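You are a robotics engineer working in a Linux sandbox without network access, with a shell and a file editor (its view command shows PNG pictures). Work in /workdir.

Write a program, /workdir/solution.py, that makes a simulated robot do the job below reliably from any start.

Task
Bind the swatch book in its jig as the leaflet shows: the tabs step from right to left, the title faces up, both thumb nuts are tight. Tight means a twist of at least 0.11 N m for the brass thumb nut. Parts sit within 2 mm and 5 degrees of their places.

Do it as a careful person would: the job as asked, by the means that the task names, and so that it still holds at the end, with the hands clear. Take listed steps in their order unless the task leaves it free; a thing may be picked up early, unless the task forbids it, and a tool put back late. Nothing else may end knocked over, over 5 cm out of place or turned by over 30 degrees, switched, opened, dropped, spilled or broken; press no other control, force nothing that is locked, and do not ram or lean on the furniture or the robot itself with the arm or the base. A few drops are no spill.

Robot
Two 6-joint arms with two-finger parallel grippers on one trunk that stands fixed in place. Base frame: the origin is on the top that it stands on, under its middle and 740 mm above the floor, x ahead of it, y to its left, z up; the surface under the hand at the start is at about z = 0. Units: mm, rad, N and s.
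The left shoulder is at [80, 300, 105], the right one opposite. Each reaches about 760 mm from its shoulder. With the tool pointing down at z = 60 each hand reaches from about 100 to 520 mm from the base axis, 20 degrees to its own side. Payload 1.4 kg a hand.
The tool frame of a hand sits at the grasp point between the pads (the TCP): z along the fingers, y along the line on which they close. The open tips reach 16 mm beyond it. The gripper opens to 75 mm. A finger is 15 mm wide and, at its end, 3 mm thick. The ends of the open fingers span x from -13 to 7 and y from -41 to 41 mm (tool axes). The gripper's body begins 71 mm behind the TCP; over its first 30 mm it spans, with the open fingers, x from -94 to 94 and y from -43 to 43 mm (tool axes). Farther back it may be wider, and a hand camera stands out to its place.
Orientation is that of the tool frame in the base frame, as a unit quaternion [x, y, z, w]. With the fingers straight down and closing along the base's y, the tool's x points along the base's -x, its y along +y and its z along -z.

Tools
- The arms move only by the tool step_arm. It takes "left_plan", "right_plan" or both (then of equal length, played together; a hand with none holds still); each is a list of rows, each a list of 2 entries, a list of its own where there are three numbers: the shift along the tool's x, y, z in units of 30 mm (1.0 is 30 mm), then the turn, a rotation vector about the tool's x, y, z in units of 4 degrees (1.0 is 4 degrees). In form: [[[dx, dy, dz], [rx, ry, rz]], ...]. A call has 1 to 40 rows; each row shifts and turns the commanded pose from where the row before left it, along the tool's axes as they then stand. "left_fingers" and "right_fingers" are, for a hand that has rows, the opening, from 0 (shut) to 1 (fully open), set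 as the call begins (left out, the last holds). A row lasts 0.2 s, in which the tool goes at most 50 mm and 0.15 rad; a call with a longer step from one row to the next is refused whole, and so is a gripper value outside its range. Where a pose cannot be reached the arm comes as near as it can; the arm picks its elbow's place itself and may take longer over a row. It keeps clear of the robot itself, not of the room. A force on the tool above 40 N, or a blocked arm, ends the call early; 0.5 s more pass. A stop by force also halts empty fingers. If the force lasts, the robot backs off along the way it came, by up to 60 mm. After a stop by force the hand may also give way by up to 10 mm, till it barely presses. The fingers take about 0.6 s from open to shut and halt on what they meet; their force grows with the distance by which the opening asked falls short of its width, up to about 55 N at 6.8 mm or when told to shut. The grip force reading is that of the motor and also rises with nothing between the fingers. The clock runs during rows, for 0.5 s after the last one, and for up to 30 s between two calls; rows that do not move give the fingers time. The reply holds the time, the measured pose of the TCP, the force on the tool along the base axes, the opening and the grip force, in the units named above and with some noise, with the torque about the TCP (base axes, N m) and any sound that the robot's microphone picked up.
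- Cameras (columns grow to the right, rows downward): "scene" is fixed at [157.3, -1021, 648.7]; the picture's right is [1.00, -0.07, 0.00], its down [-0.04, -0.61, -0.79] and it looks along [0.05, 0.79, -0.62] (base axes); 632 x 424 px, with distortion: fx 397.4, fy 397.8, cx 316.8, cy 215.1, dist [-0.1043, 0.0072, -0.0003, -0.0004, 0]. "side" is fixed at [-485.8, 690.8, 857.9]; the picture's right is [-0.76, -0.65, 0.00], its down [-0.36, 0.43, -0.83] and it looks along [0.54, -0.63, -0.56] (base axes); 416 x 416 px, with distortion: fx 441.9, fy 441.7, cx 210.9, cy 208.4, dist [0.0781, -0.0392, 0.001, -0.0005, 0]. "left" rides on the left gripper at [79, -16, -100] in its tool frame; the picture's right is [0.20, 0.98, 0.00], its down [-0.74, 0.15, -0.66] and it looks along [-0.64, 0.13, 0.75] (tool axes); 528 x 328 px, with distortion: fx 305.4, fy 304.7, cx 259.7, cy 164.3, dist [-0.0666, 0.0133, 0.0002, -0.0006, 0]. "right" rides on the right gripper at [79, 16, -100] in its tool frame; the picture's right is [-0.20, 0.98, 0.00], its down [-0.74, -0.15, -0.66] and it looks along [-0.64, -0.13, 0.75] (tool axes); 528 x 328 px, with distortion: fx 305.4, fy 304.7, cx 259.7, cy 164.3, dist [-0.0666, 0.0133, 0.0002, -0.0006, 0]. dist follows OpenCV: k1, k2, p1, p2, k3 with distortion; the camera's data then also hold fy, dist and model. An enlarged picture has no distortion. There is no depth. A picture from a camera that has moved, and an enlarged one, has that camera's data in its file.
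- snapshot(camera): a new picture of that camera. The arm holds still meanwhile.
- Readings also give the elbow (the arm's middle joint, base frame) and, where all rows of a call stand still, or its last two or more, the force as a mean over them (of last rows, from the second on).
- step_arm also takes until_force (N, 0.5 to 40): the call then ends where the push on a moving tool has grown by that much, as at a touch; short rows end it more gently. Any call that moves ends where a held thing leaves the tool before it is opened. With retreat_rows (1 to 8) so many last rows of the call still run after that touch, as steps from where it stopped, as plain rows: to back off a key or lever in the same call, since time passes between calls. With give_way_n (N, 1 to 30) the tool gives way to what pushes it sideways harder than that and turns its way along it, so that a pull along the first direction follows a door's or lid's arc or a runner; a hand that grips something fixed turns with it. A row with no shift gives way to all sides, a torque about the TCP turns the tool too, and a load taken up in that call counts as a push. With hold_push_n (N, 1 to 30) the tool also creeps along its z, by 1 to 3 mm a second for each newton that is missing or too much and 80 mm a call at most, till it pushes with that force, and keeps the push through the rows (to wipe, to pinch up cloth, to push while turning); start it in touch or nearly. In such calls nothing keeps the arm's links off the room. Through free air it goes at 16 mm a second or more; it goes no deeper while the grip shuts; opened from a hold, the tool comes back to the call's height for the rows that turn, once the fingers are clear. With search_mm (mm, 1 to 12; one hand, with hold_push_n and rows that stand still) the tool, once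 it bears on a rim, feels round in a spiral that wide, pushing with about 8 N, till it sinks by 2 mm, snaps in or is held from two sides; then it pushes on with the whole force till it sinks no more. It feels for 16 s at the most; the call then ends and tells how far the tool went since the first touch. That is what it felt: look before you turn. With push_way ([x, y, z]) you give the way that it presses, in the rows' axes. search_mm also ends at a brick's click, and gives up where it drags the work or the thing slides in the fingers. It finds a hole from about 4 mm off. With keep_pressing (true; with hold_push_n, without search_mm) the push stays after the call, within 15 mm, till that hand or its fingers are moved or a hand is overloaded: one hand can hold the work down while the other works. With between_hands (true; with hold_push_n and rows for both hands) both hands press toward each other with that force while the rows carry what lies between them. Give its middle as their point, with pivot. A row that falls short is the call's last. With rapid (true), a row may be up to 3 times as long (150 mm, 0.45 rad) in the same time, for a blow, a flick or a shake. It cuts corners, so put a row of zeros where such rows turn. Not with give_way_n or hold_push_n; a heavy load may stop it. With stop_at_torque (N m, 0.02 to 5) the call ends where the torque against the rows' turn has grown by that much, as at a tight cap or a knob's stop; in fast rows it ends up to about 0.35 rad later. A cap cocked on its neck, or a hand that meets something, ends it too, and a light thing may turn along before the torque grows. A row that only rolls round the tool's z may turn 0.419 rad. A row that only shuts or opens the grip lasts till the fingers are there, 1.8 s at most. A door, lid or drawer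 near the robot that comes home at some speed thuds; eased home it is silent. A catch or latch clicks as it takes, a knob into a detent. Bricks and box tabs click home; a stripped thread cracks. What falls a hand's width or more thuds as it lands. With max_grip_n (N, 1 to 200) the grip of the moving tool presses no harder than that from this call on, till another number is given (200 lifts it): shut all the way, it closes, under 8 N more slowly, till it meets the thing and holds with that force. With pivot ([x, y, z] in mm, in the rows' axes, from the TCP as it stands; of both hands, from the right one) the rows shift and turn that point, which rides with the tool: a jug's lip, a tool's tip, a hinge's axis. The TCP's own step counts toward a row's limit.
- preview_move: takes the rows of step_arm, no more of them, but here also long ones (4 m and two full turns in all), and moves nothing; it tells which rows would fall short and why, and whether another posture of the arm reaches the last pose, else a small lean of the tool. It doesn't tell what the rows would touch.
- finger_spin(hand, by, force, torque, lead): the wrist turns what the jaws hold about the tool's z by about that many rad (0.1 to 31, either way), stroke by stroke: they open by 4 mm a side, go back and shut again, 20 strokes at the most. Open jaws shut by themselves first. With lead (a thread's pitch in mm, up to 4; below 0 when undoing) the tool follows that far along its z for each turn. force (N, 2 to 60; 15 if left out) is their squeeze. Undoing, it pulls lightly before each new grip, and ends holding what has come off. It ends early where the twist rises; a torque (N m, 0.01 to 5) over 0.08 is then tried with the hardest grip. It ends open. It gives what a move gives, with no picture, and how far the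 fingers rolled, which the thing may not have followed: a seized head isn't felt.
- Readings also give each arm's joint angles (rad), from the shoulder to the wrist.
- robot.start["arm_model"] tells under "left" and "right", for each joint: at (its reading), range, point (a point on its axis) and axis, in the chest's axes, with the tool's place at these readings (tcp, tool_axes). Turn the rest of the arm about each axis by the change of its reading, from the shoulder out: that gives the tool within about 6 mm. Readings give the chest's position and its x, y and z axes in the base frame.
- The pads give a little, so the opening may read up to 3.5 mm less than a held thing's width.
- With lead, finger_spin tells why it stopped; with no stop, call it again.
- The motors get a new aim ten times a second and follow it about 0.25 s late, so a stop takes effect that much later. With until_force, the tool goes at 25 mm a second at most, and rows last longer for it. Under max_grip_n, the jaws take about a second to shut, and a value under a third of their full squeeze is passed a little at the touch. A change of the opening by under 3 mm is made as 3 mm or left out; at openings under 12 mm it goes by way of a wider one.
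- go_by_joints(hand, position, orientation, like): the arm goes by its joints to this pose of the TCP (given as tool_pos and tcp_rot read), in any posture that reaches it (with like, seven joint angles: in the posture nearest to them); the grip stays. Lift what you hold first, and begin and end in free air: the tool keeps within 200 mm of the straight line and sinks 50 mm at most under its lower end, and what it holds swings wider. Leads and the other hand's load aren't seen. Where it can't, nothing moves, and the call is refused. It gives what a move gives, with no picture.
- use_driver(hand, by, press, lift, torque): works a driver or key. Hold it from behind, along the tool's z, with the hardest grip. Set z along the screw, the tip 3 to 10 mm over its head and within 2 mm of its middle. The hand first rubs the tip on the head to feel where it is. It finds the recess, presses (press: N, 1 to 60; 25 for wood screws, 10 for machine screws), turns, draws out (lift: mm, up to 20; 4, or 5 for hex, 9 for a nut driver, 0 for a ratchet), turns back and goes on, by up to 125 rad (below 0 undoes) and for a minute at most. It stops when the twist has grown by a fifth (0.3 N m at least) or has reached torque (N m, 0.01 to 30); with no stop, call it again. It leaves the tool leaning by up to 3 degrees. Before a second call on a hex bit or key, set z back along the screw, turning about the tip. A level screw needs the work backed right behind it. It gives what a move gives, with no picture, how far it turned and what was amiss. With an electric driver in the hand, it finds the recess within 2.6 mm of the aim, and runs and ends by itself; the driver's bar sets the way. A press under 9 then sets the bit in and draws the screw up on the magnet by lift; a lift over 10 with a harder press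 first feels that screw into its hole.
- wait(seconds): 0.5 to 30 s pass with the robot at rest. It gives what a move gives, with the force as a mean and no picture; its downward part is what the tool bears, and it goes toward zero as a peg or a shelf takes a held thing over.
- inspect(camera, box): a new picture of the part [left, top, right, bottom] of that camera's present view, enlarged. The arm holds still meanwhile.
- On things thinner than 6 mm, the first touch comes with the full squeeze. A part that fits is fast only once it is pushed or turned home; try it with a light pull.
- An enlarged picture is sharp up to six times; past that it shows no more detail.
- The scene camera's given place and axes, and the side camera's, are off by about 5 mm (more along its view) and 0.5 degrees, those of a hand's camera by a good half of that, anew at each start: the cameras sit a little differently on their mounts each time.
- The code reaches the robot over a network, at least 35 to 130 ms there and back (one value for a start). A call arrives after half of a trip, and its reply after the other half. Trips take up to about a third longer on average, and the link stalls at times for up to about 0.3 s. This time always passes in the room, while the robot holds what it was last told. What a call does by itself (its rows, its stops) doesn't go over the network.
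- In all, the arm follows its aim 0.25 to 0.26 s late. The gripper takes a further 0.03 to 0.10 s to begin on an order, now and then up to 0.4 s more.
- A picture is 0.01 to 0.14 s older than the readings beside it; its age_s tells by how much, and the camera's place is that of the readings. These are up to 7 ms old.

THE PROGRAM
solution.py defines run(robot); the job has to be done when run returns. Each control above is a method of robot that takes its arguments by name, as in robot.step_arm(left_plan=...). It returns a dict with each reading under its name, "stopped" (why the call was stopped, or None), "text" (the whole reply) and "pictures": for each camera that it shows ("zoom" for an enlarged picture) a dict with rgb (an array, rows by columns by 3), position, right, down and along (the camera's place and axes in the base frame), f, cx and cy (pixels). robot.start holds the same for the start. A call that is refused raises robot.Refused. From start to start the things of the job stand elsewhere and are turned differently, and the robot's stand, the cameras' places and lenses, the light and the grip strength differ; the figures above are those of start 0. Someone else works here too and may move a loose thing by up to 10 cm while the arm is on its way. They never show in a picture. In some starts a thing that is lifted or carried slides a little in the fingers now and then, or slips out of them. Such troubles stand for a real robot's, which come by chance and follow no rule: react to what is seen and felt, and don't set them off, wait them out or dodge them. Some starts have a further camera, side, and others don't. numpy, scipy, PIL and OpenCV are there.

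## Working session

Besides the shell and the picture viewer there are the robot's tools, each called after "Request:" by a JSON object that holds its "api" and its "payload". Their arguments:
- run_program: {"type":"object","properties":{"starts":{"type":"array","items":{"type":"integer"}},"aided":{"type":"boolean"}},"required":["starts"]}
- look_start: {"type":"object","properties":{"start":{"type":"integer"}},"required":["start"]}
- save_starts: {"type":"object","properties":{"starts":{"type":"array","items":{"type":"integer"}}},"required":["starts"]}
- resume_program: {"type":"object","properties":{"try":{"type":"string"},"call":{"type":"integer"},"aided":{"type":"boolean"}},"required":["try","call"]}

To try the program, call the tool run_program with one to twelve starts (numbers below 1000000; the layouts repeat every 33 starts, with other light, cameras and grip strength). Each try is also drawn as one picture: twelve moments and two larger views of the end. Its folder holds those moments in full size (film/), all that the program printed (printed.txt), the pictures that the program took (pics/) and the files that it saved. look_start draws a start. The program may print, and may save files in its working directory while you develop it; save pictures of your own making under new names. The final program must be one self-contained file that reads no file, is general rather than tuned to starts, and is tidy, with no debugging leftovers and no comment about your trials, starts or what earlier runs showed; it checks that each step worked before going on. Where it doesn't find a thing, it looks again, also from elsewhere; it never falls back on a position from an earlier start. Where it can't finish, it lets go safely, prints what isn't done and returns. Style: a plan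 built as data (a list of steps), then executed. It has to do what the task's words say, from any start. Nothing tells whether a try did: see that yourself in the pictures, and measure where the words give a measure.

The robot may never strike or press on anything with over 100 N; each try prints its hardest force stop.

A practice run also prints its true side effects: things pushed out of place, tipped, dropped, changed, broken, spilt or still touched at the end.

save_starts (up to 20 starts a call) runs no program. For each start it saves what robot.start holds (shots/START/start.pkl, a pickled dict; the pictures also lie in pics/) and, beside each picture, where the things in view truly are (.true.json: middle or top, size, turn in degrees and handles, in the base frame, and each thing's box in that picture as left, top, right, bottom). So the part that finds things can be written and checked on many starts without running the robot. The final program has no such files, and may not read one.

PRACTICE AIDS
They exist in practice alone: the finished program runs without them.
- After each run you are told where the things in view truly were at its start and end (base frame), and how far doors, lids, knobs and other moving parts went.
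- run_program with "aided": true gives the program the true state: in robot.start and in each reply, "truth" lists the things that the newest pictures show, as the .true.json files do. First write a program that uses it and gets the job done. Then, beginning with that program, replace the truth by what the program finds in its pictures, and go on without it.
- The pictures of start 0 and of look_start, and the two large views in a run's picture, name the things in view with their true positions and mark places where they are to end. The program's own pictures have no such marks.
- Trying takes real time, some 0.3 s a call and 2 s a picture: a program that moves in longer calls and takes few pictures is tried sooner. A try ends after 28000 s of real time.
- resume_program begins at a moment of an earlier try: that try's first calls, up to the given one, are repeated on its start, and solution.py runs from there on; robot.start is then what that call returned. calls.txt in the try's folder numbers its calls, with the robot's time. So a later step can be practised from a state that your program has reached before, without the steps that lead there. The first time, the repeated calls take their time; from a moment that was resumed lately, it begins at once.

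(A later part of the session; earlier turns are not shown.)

View /workdir/v/m.png

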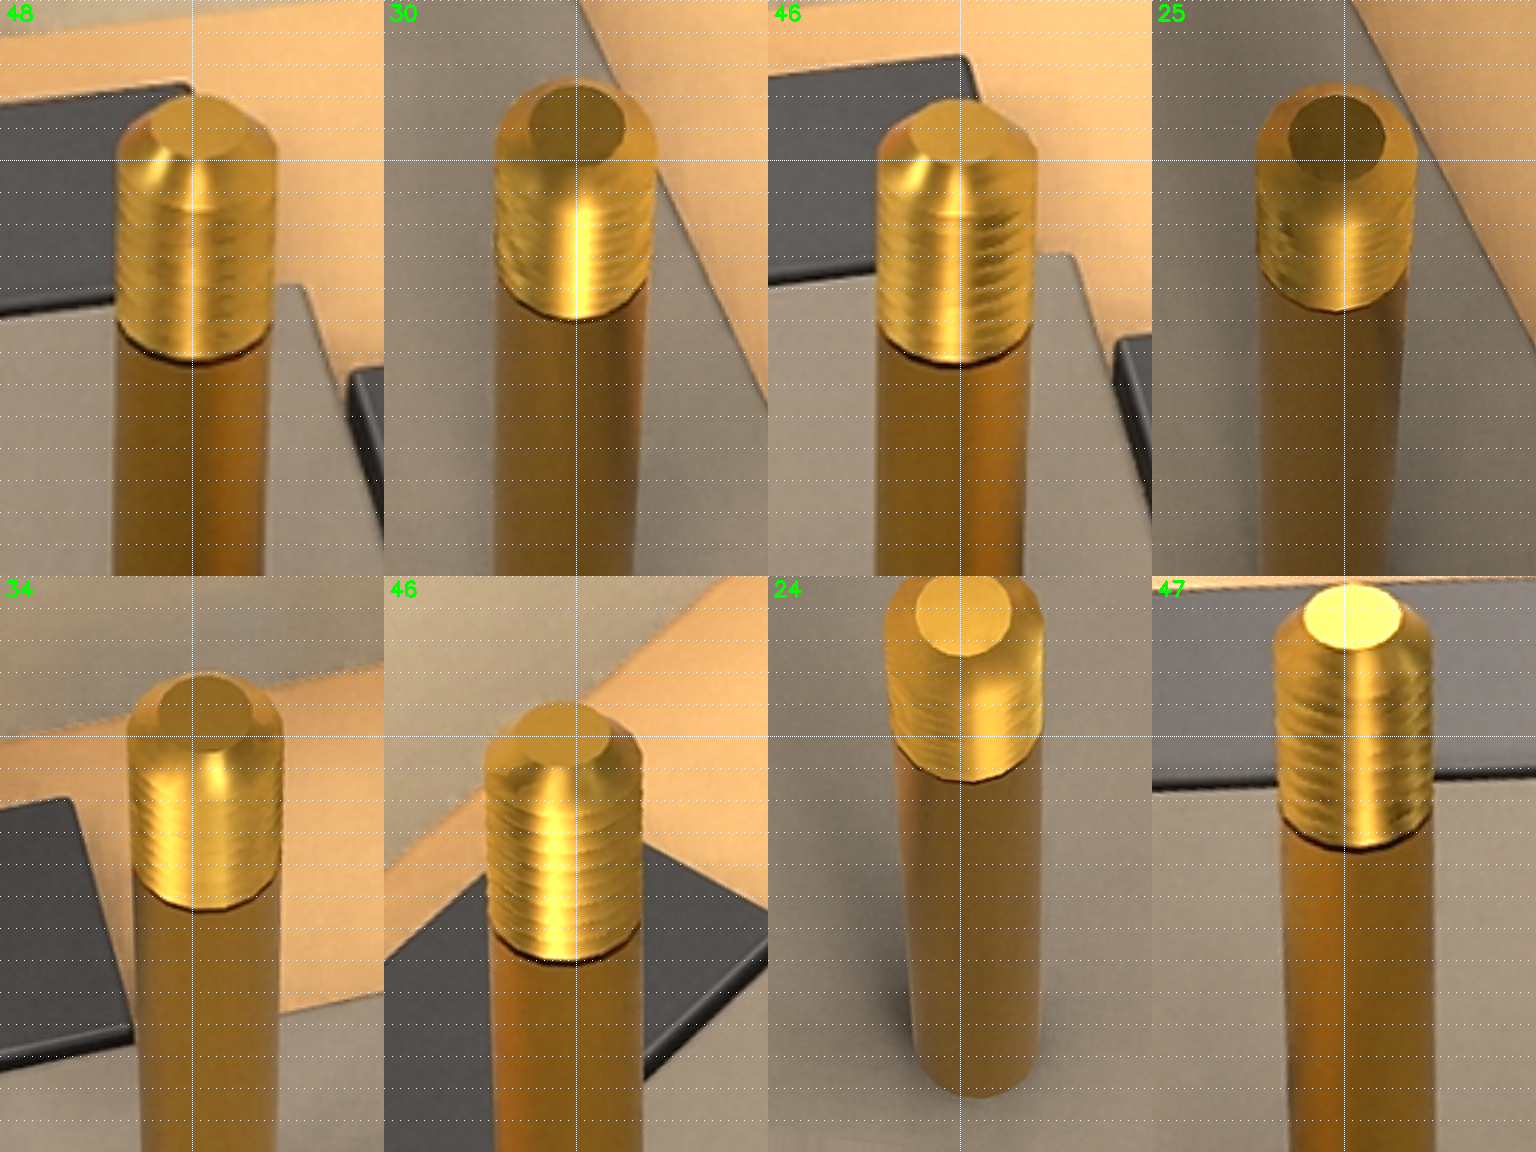

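```bash
cd /workdir; ls; ls src; cat src/p1.py
```

```text
a4.py
a5.py
b1.py
base.py
e1.py
e2.py
e3.py
e4.py
e5.py
f1.py
f2.py
g1.py
g2.py
g3.py
g4.py
g5.py
jigposes0.pkl
jigposes5.pkl
jigposes8.pkl
lay.py
mont.py
obs_b.pkl
obs_jig.pkl
pics
runs
s1.py
shots
solution.py
src
start0
t1.py
t2.py
t3.py
v
vis.py
dbg.py
e6.py
e7.py
p1.py
p2.py
p3.py
"""Bind the swatch book: nine boards, the front cover, two washers and two thumb nuts go on the jig's posts.

Lengths are in mm and angles in rad. A pose is a 4 x 4 matrix. The frame of a part lies in the middle of its
underside; a board's x runs along it and its y points to the edge with the holes, as do the jig's.
"""
from collections import namedtuple

import cv2
import numpy as np
from scipy.spatial.transform import Rotation

# ---------------------------------------------------------------- geometry

DEG = np.pi / 180


def turn(vector):
    return cv2.Rodrigues(np.array(vector, float))[0]


def turn_vector(matrix):
    return Rotation.from_matrix(matrix).as_rotvec()


def pose(axes, position):
    result = np.eye(4)
    result[:3, :3], result[:3, 3] = axes, position
    return result


def shift(x=0.0, y=0.0, z=0.0, yaw=0.0):
    return pose(turn([0, 0, yaw]), (x, y, z))


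def nudge(six):
    """The pose of a small shift and turn, given as six numbers."""
    return pose(turn(six[3:]), six[:3])


def offset(place):
    return np.r_[place[:3, 3], turn_vector(place[:3, :3])]


def inv(place):
    return pose(place[:3, :3].T, -place[:3, :3].T @ place[:3, 3])


def carry(place, points):
    return np.asarray(points, float) @ place[:3, :3].T + place[:3, 3]


def yaw_of(place):
    return np.arctan2(place[1, 0], place[0, 0])


def levelled(place, z=None):
    return shift(place[0, 3], place[1, 3], place[2, 3] if z is None else z, yaw_of(place))


def lean_of(place):
    return np.arccos(np.clip(place[2, 2], -1, 1))


def apart(one, other):
    return np.linalg.norm(one[:2, 3] - other[:2, 3])


def unit(vectors):
    return vectors / (np.linalg.norm(vectors, axis=-1, keepdims=True) + 1e-12)


def box_corners(low, high):
    return np.array([(x, y, z) for x in (low[0], high[0]) for y in (low[1], high[1]) for z in (low[2], high[2])], float)


class Chain:
    """The kinematics of one arm, in the joint angles that it reads."""

    JOINTS = [0, 1, 3, 4, 5, 6]

    def __init__(self, start, side):
        model = start['arm_model'][side]
        chest = pose(np.array(start['chest axes']).T, start['chest position'])
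        self.zero = np.array(model['at'])[self.JOINTS]
        self.limits = np.array(model['range'])[self.JOINTS].T
        self.points = carry(chest, np.array(model['point'])[self.JOINTS])
        self.axes = unit(np.array(model['axis'])[self.JOINTS] @ chest[:3, :3].T)
        self.tool = chest @ pose(Rotation.from_matrix(np.array(model['tool_axes']).T).as_matrix(), model['tcp'])
        self.foot = self.points[0, :2]

    def motion(self, q):
        """The tool's pose, and how it shifts and turns with each joint."""
        axes, points, place = np.empty((6, 3)), np.empty((6, 3)), np.eye(4)
        for i in range(6):
            axes[i], points[i] = place[:3, :3] @ self.axes[i], carry(place, self.points[i])
            bend = turn(self.axes[i] * (q[i] - self.zero[i]))
            place = place @ pose(bend, self.points[i] - bend @ self.points[i])
        place = place @ self.tool
        return place, np.vstack([np.cross(axes, place[:3, 3] - points).T, axes.T])

    def forward(self, q):
        return self.motion(q)[0]

    def inverse(self, targets):
        """The joint angles, elbow up, for one pose of the tool or for many; NaN where the arm is too short."""
        def flat(vectors, outward):
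            return (vectors[..., :2] * outward).sum(-1) + 1j * vectors[..., 2]

        def angles(tool):
            centre = (tool @ np.r_[wrist, 1])[..., :3] - (*self.foot, 0)
            outward = unit(centre[..., :2])
            across = np.stack([-outward[..., 1], outward[..., 0], 0 * outward[..., 0]], -1)
            x, z = tool[..., :3, 0], tool[..., :3, 2]
            swing = unit(np.cross(across, z))
            return (flat(centre, outward), np.arctan2(outward[..., 1], outward[..., 0]), np.angle(-flat(swing, outward)),
                    np.arcsin((z * across).sum(-1)), np.arctan2((x * np.cross(z, swing)).sum(-1), (x * swing).sum(-1)))

        wrist = carry(inv(self.tool), self.points[5] + self.axes[5] * ((self.points[4] - self.points[5]) @ self.axes[5]))
        centre0, *home = angles(self.tool)
        centre, *wanted = angles(targets)
        bearing, pitch, sway, roll = (new - old for new, old in zip(wanted, home))
        shoulder, elbow, hand = flat(self.points[1:4] - (*self.foot, 0), np.array([np.cos(home[0]), np.sin(home[0])]))
        span = centre + (hand - centre0) * np.exp(1j * pitch) - shoulder
        upper, fore = abs(elbow - shoulder), abs(hand - elbow)
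        with np.errstate(invalid='ignore'):
            arm = upper * np.exp(1j * (np.angle(span) + np.arccos((upper ** 2 + abs(span) ** 2 - fore ** 2) / (2 * upper * abs(span)))))
            first, second = np.angle(arm / (elbow - shoulder)), np.angle((span - arm) / (hand - elbow))
        signs = np.sign([self.axes[0, 2], 1, 1, 1, self.axes[4] @ np.cross(self.axes[1], self.tool[:3, 2]), self.axes[5] @ self.tool[:3, 2]])
        q = self.zero + signs * np.stack([bearing, -first, first - second, second - pitch, -sway, roll], -1)
        return (q + np.pi) % (2 * np.pi) - np.pi

    def slack(self, q):
        """How far the joints are from their nearest limit."""
        return np.nan_to_num(np.minimum(q - self.limits[0], self.limits[1] - q).min(-1), nan=-1.0)
```

```bash
cd /workdir; cat src/p2.py
```

```text
# ---------------------------------------------------------------- shapes

BOARD = np.array([150.0, 44.0, 3.0])
HOLES = np.array([[-40.0, 10.0, 0.0], [40.0, 10.0, 0.0]])
HOLE_RADIUS = 3.25
TAB_WIDTH, TAB_DEPTH, TAB_PITCH = 16.0, 12.0, 16.75
WASHER = np.array([22.0, 22.0, 4.0])
NUT = np.array([20.0, 20.0, 12.0])
POSTS = np.array([[-40.0, 16.0, 51.0], [40.0, 16.0, 51.0]])
BACK_COVER_TOP = 11.0
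SLAT_TOP = 12.0
FINGER_END = 16.0


def line(start, end, count, trim=0.06):
    """Points on an edge, each with the edge's direction there."""
    start, end = np.array(start, float), np.array(end, float)
    along = np.linspace(trim, 1 - trim, count)[:, None]
    return np.c_[start + along * (end - start), np.tile(unit(end - start), (count, 1))]


def arc(centre, radius, count, middle=0.0, span=2 * np.pi):
    angle = middle + span * ((np.arange(count) + 0.5) / count - 0.5)
    cos, sin, zero = np.cos(angle), np.sin(angle), np.zeros(count)
    return np.c_[np.array(centre, float) + radius * np.c_[cos, sin, zero], -sin, cos, zero]


def rim(low, high, eye, step):
    """The outline of a flat box: the top edge of each side, or its bottom edge where the eye sees that side."""
    corners = np.array([(low[0], low[1]), (high[0], low[1]), (high[0], high[1]), (low[0], high[1])], float)
    edges = []
    for start, end in zip(corners, np.roll(corners, -1, 0)):
        way = end - start
        z = low[2] if (eye[:2] - start) @ (way[1], -way[0]) > 0 else high[2]
        length = np.linalg.norm(way)
        edges.append(line((*start, z), (*end, z), max(2, int(length / step)), 2.5 / length))
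    return np.vstack(edges)


def tab_box(tab):
    return (tab - TAB_WIDTH / 2, -BOARD[1] / 2 - TAB_DEPTH, 0), (tab + TAB_WIDTH / 2, -BOARD[1] / 2, BOARD[2])


def board_outline(tab):
    """A board with its tab at that x, or with None the front cover and its title."""
    def outline(eye):
        body = rim(BOARD * (-0.5, -0.5, 0), BOARD * (0.5, 0.5, 1), eye, 4)
        if tab is None:
            body = body[(body[:, 1] > -21.9) | (np.abs(body[:, 0]) > 58)]
            mark = rim((-56, -21.5, BOARD[2]), (56, -3, BOARD[2]), eye, 5)
        else:
            body = body[(body[:, 1] > -21.9) | (np.abs(body[:, 0] - tab) > TAB_WIDTH / 2 + 1.5)]
            mark = rim(*tab_box(tab), eye, 3)
            mark = mark[mark[:, 1] < -22.1]
        return np.vstack([body, mark] + [arc(hole + (0, 0, BOARD[2]), HOLE_RADIUS, 16) for hole in HOLES])
    return outline


def washer_outline(eye):
    return np.vstack([arc((0, 0, WASHER[2]), WASHER[0] / 2, 40), arc((0, 0, WASHER[2]), 2.9, 20)])


def nut_outline(eye):
    facing, radius = np.arctan2(eye[1], eye[0]), 9.7
    flank = radius * unit(np.cross((0, 0, 1), eye))
    return np.vstack([arc((0, 0, 0), radius, 24, facing, 3), arc((0, 0, 10), radius, 24, facing + np.pi, 3),
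                      line(flank, flank + (0, 0, 10), 4), line(-flank, -flank + (0, 0, 10), 4)])


def unhidden(edges, eye, low, high):
    """The edge points that a box does not hide from the eye."""
    sight = eye - edges[:, :3]
    sight[np.abs(sight) < 1e-9] = 1e-9
    first, second = (low - edges[:, :3]) / sight, (high - edges[:, :3]) / sight
    enters, leaves = np.minimum(first, second).max(1), np.maximum(first, second).min(1)
    return edges[(leaves <= np.maximum(enters, 0)) | (enters >= 1)]


def jig_outline(top, tabs=()):
    """The fixed parts of the jig that show beside a stack of that height."""
    def outline(eye):
        edges = [rim((-95, -45, 8), (95, 45, 8), eye, 5)]
        for post, end in zip(POSTS, (-1, 1)):
            block = rim((75.5, -24, 10.6), (87.6, 24, 10.6), eye, 3)
            edges.append(block[block[:, 0] > 75.6] * (end, 1, 1, end, 1, 1))
            block = rim((40, 28.5, 10.6), (70, 40.5, 10.6), eye, 3)
            edges += [block[block[:, 1] > 28.6] * (end, side, 1, end, side, 1) for side in (-1, 1)]
            across = 2.5 * unit(np.cross((0, 0, 1), eye - post))
            edges += [line(post * (1, 1, 0) + (0, 0, 12) + flank, post - (0, 0, 3) + flank, 16) for flank in (across, -across)]
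        edges = np.vstack(edges)
        if top > BACK_COVER_TOP:
            for low, high in [((-75, -16, 0), (75, 28, top))] + [tab_box(tab) + np.array((0, 6, z)) for tab, z in tabs]:
                edges = unhidden(edges, eye, np.add(low, (-1.2, -1.2, 0)), np.add(high, (1.2, 1.2, 0.5)))
        return edges
    return outline


def finger_outline(gap):
    """The ends of both fingers in the tool's frame."""
    one = np.vstack([line((5.83, 2.97, 14), (5.97, 5.69, -2), 12, 0), line((2, 0, 16.26), (-5, 0, 16.26), 6, 0),
                     line((-8.02, 0, 14), (-26.69, 0, -10), 12, 0), line((5.78, 1.4, 16), (5.78, 2.2, 16), 4, 0)])
    one[:, 1] += gap / 2
    return lambda eye: np.vstack([one, one * (1, -1, 1, 1, -1, 1)])


def finger_solids(gap):
    """Convex pieces, in the tool's frame, that cover the fingers and the gripper's body."""
    end = np.array([(6, 0, 16.3), (6, 3, 16), (-7, 0, 16.3), (-7, 3, 16), (6, 0, -3), (6, 6, -3), (-21, 0, -3)], float)
    root = np.array([(6, 0, -3), (6, 6, -3), (-21, 0, -3), (-62, 0, -55), (6, 0, -62), (6, 24, -60), (6, 21, -49),
                     (-62, 14, -62)], float)
    pieces = [(piece + (0, gap / 2, 0)) * (1, side, 1) for piece in (end, root) for side in (-1, 1)]
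    return pieces + [box_corners((-90, -45, -75), (8, 45, -68))]


# ---------------------------------------------------------------- pictures and edge fitting

Fit = namedtuple('Fit', 'place change prior spread share count')


def variances(*sigmas):
    return np.diag(np.square(sigmas))


class View:
    """One picture with its lens, and a mask of what the hand hides in it."""

    def __init__(self, picture):
        self.image = np.asarray(picture['rgb'], np.float32)
        self.size = np.array(self.image.shape[1::-1])
        self.focal = np.array([picture['f'], picture.get('fy', picture['f'])], float)
        self.centre = np.array([picture['cx'], picture['cy']], float)
        self.lens = np.array(picture.get('dist', np.zeros(5)), float)
        axes = Rotation.from_matrix(np.c_[picture['right'], picture['down'], picture['along']]).as_matrix()
        self.camera = pose(axes, picture['position'])
        self.hidden = np.zeros(self.image.shape[:2], np.uint8)

    def project(self, points):
        depth = np.maximum(points[..., 2], 1.0)
        x, y = points[..., 0] / depth, points[..., 1] / depth
        square = x * x + y * y
        k1, k2, p1, p2, k3 = self.lens
        bounded = np.minimum(square, 1.5)
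        gain = 1 + bounded * (k1 + bounded * (k2 + bounded * k3))
        return self.centre + self.focal * np.stack([x * gain + 2 * p1 * x * y + p2 * (bounded + 2 * np.minimum(x * x, 1.5)),
                                                    y * gain + 2 * p2 * x * y + p1 * (bounded + 2 * np.minimum(y * y, 1.5))], -1)

    def sample(self, pixels, image=None):
        pixels = np.atleast_3d(pixels.T).T.astype(np.float32)
        return cv2.remap(self.image if image is None else image, pixels[..., 0], pixels[..., 1], cv2.INTER_LINEAR,
                         borderMode=cv2.BORDER_REPLICATE)

    def shows(self, pixels):
        inside = ((pixels > 2) & (pixels < self.size - 3)).all(-1)
        return inside & (self.sample(pixels, self.hidden).reshape(inside.shape) == 0)

    def hide(self, solids, margin=1.2):
        """Mask convex solids, given by their corners in the camera's frame, with a margin in mm."""
        for corners in solids:
            hull = cv2.convexHull(np.round(np.clip(self.project(corners), -8000, 8000)).astype(np.int32))
            width = 2 + margin * self.focal[0] / max(corners[:, 2].mean(), 100)
            cv2.fillConvexPoly(self.hidden, hull, 255)
            cv2.polylines(self.hidden, [hull], True, 255, int(2 * width))

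    def edges_across(self, pixels, normals, reach):
        """Along each normal, where the colour steps and how strongly."""
        steps = np.arange(-np.ceil(reach) - 3, np.ceil(reach) + 3.01, 0.5)
        track = pixels[:, None] + steps[None, :, None] * normals[:, None]
        aside = np.c_[-normals[:, 1], normals[:, 0]][:, None]
        profile = sum(self.sample(track + k * aside) for k in (-1, 0, 1)) / 3
        taps = np.arange(-4, 5)
        kernel = taps * np.exp(-taps ** 2 / 4.0)
        slope = np.linalg.norm(cv2.filter2D(profile, -1, (2 * kernel / (kernel @ taps)).astype(np.float32)[None]), axis=2)
        before, here, after = slope[:, 5:-7], slope[:, 6:-6], slope[:, 7:-5]
        peak = (here > before) & (here >= after) & (here > 2.5)
        where = steps[6:-6] + 0.25 * (before - after) / np.minimum(before - 2 * here + after, -1e-6)
        return np.where(peak, where, 1e3), np.where(peak, here, 0)


def fit_outline(views, expected, outline, reaches, doubt, start=None):
    """Move a thing's pose in the camera's frame till its outline lies on the edges that the views show.

    reaches: how far, in mm, the edges are sought in each round. doubt: the covariance of the expected pose, along
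    and about the thing's axes. The result has the new pose, its covariance, and the share and count of the
    outline's visible points that found their edge.
    """
    place, prior = expected if start is None else start, np.linalg.inv(doubt)
    for reach in reaches:
        edges = outline(inv(place)[:3, 3])
        searches = []
        for view in views:
            points = carry(place, edges[:, :3])
            pixels = view.project(points)
            shown = view.shows(pixels)
            if shown.sum() < 2:
                continue
            points, pixels = points[shown], pixels[shown]
            way = unit(view.project(points + 0.1 * edges[shown, 3:] @ place[:3, :3].T) - pixels)
            normals = np.c_[-way[:, 1], way[:, 0]]
            scale = view.focal[0] / np.median(points[:, 2])
            wide = max(1.5, reach * scale)
            searches.append((view, edges[shown, :3], pixels, normals, scale, wide, *view.edges_across(pixels, normals, wide)))
        for _ in range(3):
            weight_sum, pull, found, sought = prior.copy(), prior @ -offset(inv(expected) @ place), 0, 0
            for view, model, pixels, normals, scale, wide, where, strength in searches:
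                points = carry(place, model)
                miss = where - ((view.project(points) - pixels) * normals).sum(1)[:, None]
                best = np.arange(len(miss)), np.argmax(np.minimum(strength, 15) * np.exp(-2 * (miss / wide) ** 2), 1)
                miss, strength = miss[best], strength[best]
                weight = np.maximum(0, 1 - (miss / wide) ** 2) ** 2 * np.minimum(strength / 8, 1)
                weight /= 0.6 ** 2 + (0.2 * scale) ** 2 + (0.1 * wide) ** 2
                slope = normals * view.focal / points[:, 2:]
                slope = np.c_[slope, -(slope * points[:, :2]).sum(1) / points[:, 2]] @ place[:3, :3]
                jacobian = np.c_[slope, np.cross(model, slope)]
                weight_sum += jacobian.T @ (jacobian * weight[:, None])
                pull += jacobian.T @ (weight * np.clip(miss, -wide, wide))
                found, sought = found + (np.abs(miss) < max(0.7, 0.3 * scale)).sum(), sought + len(miss)
            place = place @ nudge(np.linalg.solve(weight_sum, pull))
    return Fit(place, offset(inv(expected) @ place), doubt, np.linalg.inv(weight_sum), found / max(sought, 1), found)
```

```bash
cd /workdir; cat src/p3.py; cat src/dbg.py; cat src/e7.py
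```

```text
# ---------------------------------------------------------------- the arm

class Trouble(Exception):
    """A step did not work out."""


class Arm:
    """One arm with its camera.

    The joints stop short of their command by a lag that depends on the way they last turned, and read off their
    true angles. Both are learnt during the work: the lag from the readings, the offsets from the pictures.
    """

    def __init__(self, robot, side):
        self.robot, self.side = robot, side
        self.chain = Chain(robot.start, side)
        self.errors = np.zeros(9)
        self.error_spread = variances(*[0.03] * 6, 12, 12, 4)
        self.sag = np.zeros(6)
        self.friction = np.array([0.009, 0.016, 0.016, 0.024, 0.021, 0.021])
        self.way = np.ones(6)
        self.command = None
        self.read(robot.start)
        self.measured_at = self.q
        self.mount = inv(self.reading) @ View(robot.start['pictures'][side]).camera

    def read(self, reply):
        """Take the readings of a reply; the tool's pose refines the coarse joint angles."""
        self.reply = reply
        self.gap = reply[self.side + '_finger_gap']
        self.reading = pose(Rotation.from_quat(reply[self.side + '_tcp_rot']).as_matrix(), reply[self.side + '_tool_pos'])
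        q = np.array(reply[self.side + '_joint angles'])[Chain.JOINTS]
        place, jacobian = self.chain.motion(q)
        noise = np.repeat([0.1, 0.0007], 3)
        miss = np.r_[self.reading[:3, 3] - place[:3, 3], turn_vector(self.reading[:3, :3] @ place[:3, :3].T)] / noise
        jacobian = jacobian / noise[:, None]
        self.q = q + np.linalg.solve(jacobian.T @ jacobian + np.eye(6) / 0.0006 ** 2, jacobian.T @ miss)

    @property
    def tool(self):
        return shift(*self.errors[6:]) @ self.chain.forward(self.q + self.errors[:6])

    @property
    def camera(self):
        return self.tool @ self.mount

    def solve(self, targets):
        """The joint readings at which the tool truly has a pose."""
        return self.chain.inverse(shift(*-self.errors[6:]) @ targets) - self.errors[:6]

    def sensitivity(self, place):
        """How a fixed thing seems to shift and turn, in its own axes, with each of the arm's errors."""
        jacobian = self.chain.motion(self.q + self.errors[:6])[1]
        jacobian[:3] += np.cross(jacobian[3:].T, place[:3, 3] - self.tool[:3, 3]).T
        return -np.kron(np.eye(2), place[:3, :3].T) @ np.c_[jacobian, np.eye(6, 3)]

    def measure(self, views, place, outline, reaches, looseness):
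        """Fit a thing that is expected at a place in the room, give or take its own looseness."""
        moved = np.minimum(np.abs(self.q - self.measured_at).max(), 1)
        self.measured_at = self.q
        self.error_spread = self.error_spread + moved * variances(*[0.003] * 6, 0.5, 0.5, 0.5)
        effect = self.sensitivity(place)
        doubt = effect @ (self.error_spread + variances(*[0.001] * 6, 0.1, 0.1, 0.1)) @ effect.T + variances(*looseness)
        return fit_outline(views, inv(self.camera) @ place, outline, reaches, doubt)

    def learn(self, fit):
        """Correct the offsets by a fit that measure gave, and tell where that thing is."""
        if fit.change @ np.linalg.solve(fit.prior, fit.change) < 40:
            gain = self.error_spread @ self.sensitivity(self.camera @ fit.place).T @ np.linalg.inv(fit.prior)
            self.errors = self.errors + gain @ fit.change
            self.error_spread = self.error_spread - gain @ (fit.prior - fit.spread) @ gain.T
        return self.camera @ fit.place

    def synchronise(self):
        """Set the commanded pose to where the tool is, so that it is known again."""
        self.command = self.q + self.sag
        place = self.chain.forward(self.command)
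        self.read(self.robot.go_by_joints(hand=self.side, position=place[:3, 3].tolist(),
                                          orientation=Rotation.from_matrix(place[:3, :3]).as_quat().tolist(),
                                          like=list(self.reply[self.side + '_joint angles'])))

    def play(self, commands, speed=45.0, gap=None, **options):
        """Run the joint commands, at so many mm a row. Tells why the move was stopped, if it was."""
        if self.command is None:
            self.synchronise()
        rows, last = [], self.chain.forward(self.command)
        for command in commands:
            change = command - self.command
            stride = np.abs(self.chain.motion(self.command + change / 2)[1] @ change)
            count = int(1.15 * max(np.linalg.norm(stride[:3]) / speed, np.linalg.norm(stride[3:]) / 0.13, np.abs(change).max() / 0.14)) + 1
            for k in range(count):
                place = self.chain.forward(self.command + change * (k + 1) / count)
                step = offset(inv(last) @ place)
                rows.append([(step[:3] / 30).tolist(), (step[3:] / (4 * DEG)).tolist()])
                last = place
            self.command = command
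        if gap is not None:
            options[self.side + '_fingers'] = min(1.0, gap / 75)
        for k in range(0, len(rows), 40):
            self.read(self.robot.step_arm(**{self.side + '_plan': rows[k:k + 40]}, **options))
            if self.reply['stopped']:
                self.command = None
                return self.reply['stopped']
        return None

    def go(self, path, free=True, **options):
        """Take the joints through these readings, allowing for their lag, which a move in free air corrects."""
        commands, last = [], self.q
        for q in path:
            change = q - last
            self.way = np.where(np.abs(change) > 0.002, np.sign(change), self.way)
            commands.append(q + self.sag + self.way * self.friction)
            last = q
        stopped = self.play(commands, **options)
        if free and not stopped:
            miss = np.clip(last - self.q, -0.02, 0.02) * (np.abs(change) > 0.008)
            self.sag = self.sag + 0.5 * miss
            self.friction = self.friction + 0.15 * miss * self.way
        return stopped

    def overhead(self, target, height):
        """Joint readings with the tool at least that high over a pose; it leans outward where it must."""
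        q = self.solve(shift(z=max(0, height - target[2, 3])) @ target)
        if np.isnan(q).any():
            q = self.solve(target) - (0, (height - target[2, 3]) / 400, 0, 0, 0, 0)
        return np.clip(q, self.chain.limits[0] + 0.04, self.chain.limits[1] - 0.04)

    def travel(self, target, height=90, **options):
        """Up, across and down to a pose."""
        return self.go([self.overhead(self.tool, height), self.overhead(target, height), self.overhead(target, 0)], **options)

    def settle(self, target):
        """Come down to a pose from just above it, every joint turning the way it will turn further down."""
        goal = self.solve(target)
        above = self.solve(shift(z=6) @ target)
        way = np.where([0, 1, 1, 1, 0, 0], np.sign(goal - above), 1)
        return self.go([above - way * (0.012, 0.006, 0.006, 0.012, 0.012, 0.012), goal], speed=6)

    def grip(self, gap, rows=3, **options):
        if self.command is None:
            self.synchronise()
        return self.play([self.command] * rows, gap=gap, **options)

    def look(self, box=None):
        """A picture of the hand's camera, or an enlarged part of it, with the fingers masked."""
        if box is None:
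            view = View(self.robot.snapshot(camera=self.side)['pictures'][self.side])
        else:
            view = View(self.robot.inspect(camera=self.side, box=[int(side) for side in box])['pictures']['zoom'])
        view.hide([carry(inv(self.mount), solid) for solid in finger_solids(self.gap)])
        return view

    def find_mount(self, view):
        """Find where the camera truly sits from the fingertips in a view."""
        doubt = variances(4, 4, 4, 0.005, 0.005, 0.005)
        fit = max((fit_outline([view], inv(self.mount) @ shift(x, y, z), finger_outline(self.gap), (3, 1.5, 0.7, 0.5), doubt)
                   for x in (-6, 0, 6) for y in (-4, 0, 4) for z in (-4, 4)), key=lambda fit: fit.count)
        if fit.share > 0.85:
            self.mount = inv(fit.place)
        return fit.share > 0.85


import pickle, time
np.set_printoptions(precision=2,suppress=True,linewidth=200)
D6=np.array([1,1,1,1/DEG,1/DEG,1/DEG])
REC=[]
def overlay(name,view,items,s=2):
    im=cv2.resize(view.image[...,::-1].astype(np.uint8),None,fx=s,fy=s,interpolation=cv2.INTER_CUBIC)
    for place,outline,c in items:
        uv=view.project(carry(place,outline(inv(place)[:3,3])[:,:3]))
        for u in uv[view.inside(uv)] if hasattr(view,'inside') else uv:
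            if np.all(np.abs(u)<5000): cv2.circle(im,tuple(np.round(((u+.5)*s-.5)*16).astype(int)),14,c,-1,cv2.LINE_AA,4)
    cv2.imwrite(name+'.jpg',im)
DOWN=pose(np.diag([1.,-1,-1]),(0,0,0))
G_,R_=(0,255,0),(0,0,255)
def run(robot):
    T={t['name'].split()[0]:t for t in robot.start['truth']}
    A=Arm(robot,'right'); print(A.find_mount(View(robot.start['pictures']['right'])))
    def above(t,z): return shift(z=z)@t
    jig=shift(264,-220,0,-np.pi/2); FIX=[.05]*3+[.0005]*3
    def pr(n,f): print(n,f.change*D6,'%.2f'%f.share,f.count,'sd',np.sqrt(np.diag(f.spread))*D6,'m%.0f'%(f.change@np.linalg.solve(f.prior,f.change)))
    def seejig(views,top=11,rs=(3,1.5,.7)):
        f=A.measure(views,jig,jig_outline(top),rs,FIX); pr('jig',f); return A.learn(f),f
    def zoom(v,p,w=88):
        u=v.project(p); h=w*328/528; l=np.clip(u[0]-w/2,0,528-w); t=np.clip(u[1]-h/2,0,328-h); return A.look([l,t,l+w,t+h])
    A.travel(shift(240,-220,110,np.pi)@DOWN); v=A.look(); p=inv(A.camera)@jig
    f=max((fit_outline([v],pose(turn([a,b,0]),(0,0,0))@p,jig_outline(11),(6,4,2,1),variances(15,15,15,.06,.06,.06)) for a in (-.06,-.03,0,.03,.06) for b in (-.06,-.03,0,.03,.06)),key=lambda f:f.count)
    g=A.measure([v],jig,jig_outline(11),(1,),FIX); g=fit_outline([v],p,jig_outline(11),(2,1),g.prior,f.place); pr('first',g); A.learn(g)
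    for k,t in enumerate((jig@shift(45,0,100)@DOWN,jig@shift(15,6,80)@DOWN,jig@shift(-40,16,75,-np.pi/2)@DOWN,jig@shift(-15,6,75,np.pi)@DOWN)):
        A.travel(t); A.settle(t); v=A.look(); J,f=seejig([v])
        for i in range(2):
            z=zoom(v,carry(f.place,POSTS[i]-(0,0,4))); REC.append(('post',i,z,f.place))
    b=T['blue']; W=shift(*b['centre'][:2],12,b['yaw']*DEG)@shift(0,6); out=board_outline(33.5)
    def see(W,out,z,rs=(6,3,1.5,.7),zoomed=False,name=None):
        v=A.look(); W=levelled(W,z); f=A.measure([v],W,out,rs,[8,8,.3,.002,.002,.05])
        if zoomed:
            v=zoom(v,f.place[:3,3],130); W=levelled(A.camera@f.place,z); f=A.measure([v],W,out,(1.5,1),[8,8,.3,.002,.002,.05])
        pr('see',f)
        if name: overlay(name,v,[(f.place,out,G_)],1)
        return levelled(A.learn(f))
    def inhand(H,out,name,zoomed=False,rs=(3,1.5,.7)):
        v=A.look()
        if zoomed: v=zoom(v,(inv(A.mount)@H)[:3,3],130)
        f=fit_outline([v],inv(A.mount)@H,out,rs,variances(2,.5,2,.01,.05,.02)); pr('hand',f); overlay(name,v,[(f.place,out,G_)],1); return A.mount@f.place
    G=shift(-15,0,16-2,np.pi)@DOWN
    A.travel(W@shift(-40,0,80,np.pi)@DOWN); W=see(W,out,12); A.settle(above(W@G,12)); W=see(W,out,12)
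    A.go([A.solve(W@G)],speed=8); A.grip(0,5); A.go([A.solve(above(W@G,30))],speed=15); H=inhand(inv(G),out,'a')
    W=shift(150,-110,0,-0.3); A.travel(above(W@inv(H),20)); t=W@inv(H); A.go([A.solve(t)],speed=6,free=False); print('down',A.tool[:3,3]-t[:3,3],A.reply['right_ft_force'])
    A.grip(60); A.go([A.solve(above(t,40))],speed=15)
    for press in (2,0):
        W=see(W,out,0,name='b'); G=shift(-15,0,16,np.pi)@DOWN; A.settle(above(W@G,10)); W=see(W,out,0)
        A.go([A.solve(above(W@G,-press))],speed=5,free=False); print('pinch',A.tool[:3,3]-(W@G)[:3,3],A.reply['right_ft_force']); A.grip(0,5); print(A.gap,A.tool[:3,3]-(W@G)[:3,3])
        A.go([A.solve(above(W@G,30))],speed=15); H=inhand(inv(G),out,'c'); t=W@inv(H); A.settle(above(t,8)); A.go([A.solve(t)],speed=6,free=False); A.grip(60); A.go([A.solve(above(t,40))],speed=15)
    def round_thing(c,z,out,tips,yaw,name):
        W=shift(*c[:2],z,yaw); G=shift(0,0,16+tips)@DOWN
        A.travel(above(W@G,35),gap=50); W=see(W,out,z,(5,3,1.5),True,name+'0'); W=shift(*W[:3,3],yaw); A.settle(above(W@G,12)); W=see(W,out,z,(3,1.5),True,name+'1'); W=shift(*W[:3,3],yaw)
        A.go([A.solve(W@G)],speed=6); print('at',A.tool[:3,3]-(W@G)[:3,3]); A.grip(0,5); print(A.gap); A.go([A.solve(above(W@G,30))],speed=15)
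        return inhand(inv(G),out,name+'2',True,(2,1,.7))
    def onto(H,post,yaw,out,name,size):
        t=jig@shift(*POSTS[post]+(0,0,3),yaw)@inv(H); A.travel(above(t,10))
        for it in range(6):
            A.settle(t); v=A.look(); hp=inv(A.mount)@H; v.hide([carry(hp,box_corners(size*(-.5,-.5,0),size*(.5,.5,1)))]); J,f=seejig([v])
            e=(inv(J)@A.tool@H)[:3,3]-POSTS[post]; print('err',e); t=J@shift(*POSTS[post]+(0,0,3),yaw)@inv(H)
            if np.linalg.norm(e[:2])<.5: break
        overlay(name,v,[(f.place,jig_outline(11),R_),(hp,out,G_)],1); overlay(name+'z',zoom(v,hp[:3,3],130),[(f.place,jig_outline(11),R_),(hp,out,G_)],1)
        return A.tool
    c=[t['centre'] for t in robot.start['truth'] if 'washer' in t['name'] and t['centre'][1]<-300][0]
    H=round_thing(c,12,washer_outline,0,np.arctan2(-300-c[1],60-c[0]),'w')
    t0=onto(H,0,-70*DEG,washer_outline,'w3',WASHER)
    for d in (4,8,14,30,40):
        A.go([A.solve(above(t0,-d))],speed=5,free=False); print(d,A.tool[:3,3]-t0[:3,3],A.reply['right_ft_force'])
    inhand(H,washer_outline,'w4',True); A.grip(35); A.go([A.solve(above(t0,30))],speed=15)
    c=T['brass']['centre']; H=round_thing(c,0,nut_outline,2.5,np.arctan2(-300-c[1],60-c[0]),'n')
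    t0=onto(H,1,-70*DEG,nut_outline,'n3',NUT)
    for d in (3,6,9):
        A.go([A.solve(above(t0,-d))],speed=3,free=False); print(d,A.tool[:3,3]-t0[:3,3],A.reply['right_ft_force'])
    for k in range(3):
        r=robot.finger_spin(hand='right',by=[6,25,25][k],force=20,torque=0.15,lead=0.8); A.read(r); print(r['text'].split('left_tool')[0],[x for x in r if 'left' not in x and 'right' not in x],A.tool[:3,3]-t0[:3,3],yaw_of(A.tool)/DEG,A.gap)
        if k==0: print(r['text'])
        v=A.look(); overlay('s%d'%k,zoom(v,(inv(A.mount)@H)[:3,3],160),[],1)
    pickle.dump(REC,open('rec.pkl','wb'),protocol=4) if 0 else pickle.dump([(a,b,c.__dict__,d) for a,b,c,d in REC],open('rec.pkl','wb'))
```

```bash
cd /workdir; ls shots/0 shots/0/* runs runs/009_start0; cat lay.py; cat e5.py; cat mont.py
```

```text
shots/0/start.pkl

runs:
003_start1
004_start0
005_start0
006_start0
006_start5
007_start0
007_start5
007_start8
008_start0
008_start8
009_start0
009_start1
009_start15
009_start20
009_start31
009_start8
010_start0
011_start8

runs/009_start0:
calls.txt
e5.pkl
film
film.png
pics
printed.txt
solution.py

shots/0:
pics
start.pkl

shots/0/pics:
000_left.json
000_left.png
000_left.true.json
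000_right.json
000_right.png
000_right.true.json
000_scene.json
000_scene.png
000_scene.true.json
000_side.json
000_side.png
000_side.true.json
import json, glob, pickle, numpy as np, cv2
from mont import mont
ims=[]
COL={'black':(30,30,30),'purple':(160,50,110),'blue':(200,80,30),'teal':(150,150,20),'green':(50,150,50),'yellow':(30,210,230),'orange':(30,120,240),'red':(30,30,210),'white':(255,255,255),'brown':(40,70,110),'silver':(200,200,200),'brass':(0,180,200),'back':(100,100,100),'slatted':(120,170,200)}
for s in range(33):
    T=json.load(open(f'shots/{s}/pics/000_scene.true.json'))['things']
    d=pickle.load(open(f'shots/{s}/start.pkl','rb'))
    print(s, list(d['pictures']), np.round(d['pictures']['scene']['position']), d['pictures']['scene']['rgb'].shape, d['pictures']['left']['rgb'].shape, round(d['pictures']['left']['f']), d['left_tool_pos'], d['right_tool_pos'],d['arm_model']['left']['point'][0],d['arm_model']['right']['point'][0], d['chest position'])
    print('    ',' '.join(f"{t['name'].split()[0][:4]}({t['centre'][0]:.0f},{t['centre'][1]:.0f},{t['yaw']:.0f})" for t in T))
    im=np.full((260,460,3),170,np.uint8)
    P=lambda x,y:(int(230-y*0.3),int(230-x*0.3))
    for t in T[::-1]:
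        c=np.array(t['centre'][:2]); a=np.radians(t['yaw']); R=np.array([[np.cos(a),-np.sin(a)],[np.sin(a),np.cos(a)]])
        pts=[P(*(c+R@(np.array(t['size'][:2])*k/2))) for k in ((1,1),(1,-1),(-1,-1),(-1,1))]
        cv2.fillPoly(im,[np.array(pts)],COL.get(t['name'].split()[0],(255,0,255)))
    for y in (300,-300): cv2.circle(im,P(60,y),10,(0,0,0),1)
    cv2.putText(im,str(s),(5,20),0,0.7,(0,0,0),2)
    ims.append(im)
mont(ims,4,'v/m.png')
def run(robot):
    data=[]; arms={}
    for side in ('right','left'):
        A=Arm(robot,side); K=Kin(robot.start,side); arms[side]=(A,K)
        A.cp=A.p+[0,0,10]
        A.take(robot.go_by_joints(hand=side,position=A.cp.tolist(),orientation=Rot.from_matrix(A.cR).as_quat().tolist())); A.qc,_=K.ik(A.cp,A.cR,A.q[J6])
    def goq(side,*qs,fingers=None):
        A,K=arms[side]; rows=[]
        for q in qs:
            q=np.array(q,float); n=int(np.abs(q-A.qc).max()/0.1)+1
            for k in range(n): rows+=A.rows(*K.fk(A.qc+(q-A.qc)*(k+1)/n),v=48)
            A.qc=q
        kw={} if fingers is None else {side+'_fingers':fingers}
        for i in range(0,len(rows),40):
            r=robot.step_arm(**{side+'_plan':rows[i:i+40]},**kw); A.take(r)
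            if r['stopped']: print(r['stopped'])
    def snap(side,tag,zooms=()):
        a=arms[side][0]; a.take(robot.wait(seconds=0.5))
        p=robot.snapshot(camera=side)['pictures'][side]
        zs=[robot.inspect(camera=side,box=list(b))['pictures']['zoom'] for b in zooms]
        data.append(dict(tag=tag,side=side,pic=p,zooms=zs,p=a.p,R=a.R,q=a.q,cp=a.cp,cR=a.cR,gap=a.gap))
    for side in arms: goq(side,[0,0,1.55,1.5,1.57,0]); goq(side,[-.3,-.1,1.6,1.5,2.27,-1.57],fingers=0)
    for side in arms:
        for az in (1.4,0.8,0.2,-0.4,-1.0):
            goq(side,[az,-.1,1.6,1.5,2.27,-1.57]); snap(side,'survey')
        goq(side,[-1.3,-.1,1.6,1.5,2.27,-1.57])
        for f in (0,0.3,0.6,1):
            goq(side,[-1.3,-.1,1.6,1.5,2.27,-1.57],[-1.3,-.1,1.6,1.5,2.27,-1.57],fingers=f)
            snap(side,'finger',[(140,60,380,209)])
        goq(side,[-.5,-.1,1.6,1.5,2.27,-1.57])
    pickle.dump((data,robot.start),open('e5.pkl','wb'))
import sys, cv2, numpy as np
def mont(files, cols, out, scale=1.0):
    ims=[cv2.imread(f) if isinstance(f,str) else f for f in files]
    ims=[cv2.resize(i,None,fx=scale,fy=scale,interpolation=cv2.INTER_AREA if scale<1 else cv2.INTER_CUBIC) if scale!=1 else i for i in ims]
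    h=max(i.shape[0] for i in ims); w=max(i.shape[1] for i in ims)
    rows=(len(ims)+cols-1)//cols
    M=np.zeros((rows*h,cols*w,3),np.uint8)
    for k,i in enumerate(ims):
        M[(k//cols)*h:(k//cols)*h+i.shape[0],(k%cols)*w:(k%cols)*w+i.shape[1]]=i
    cv2.imwrite(out,M)
if __name__=='__main__':
    mont(sys.argv[4:],int(sys.argv[2]),sys.argv[1],float(sys.argv[3]))
```

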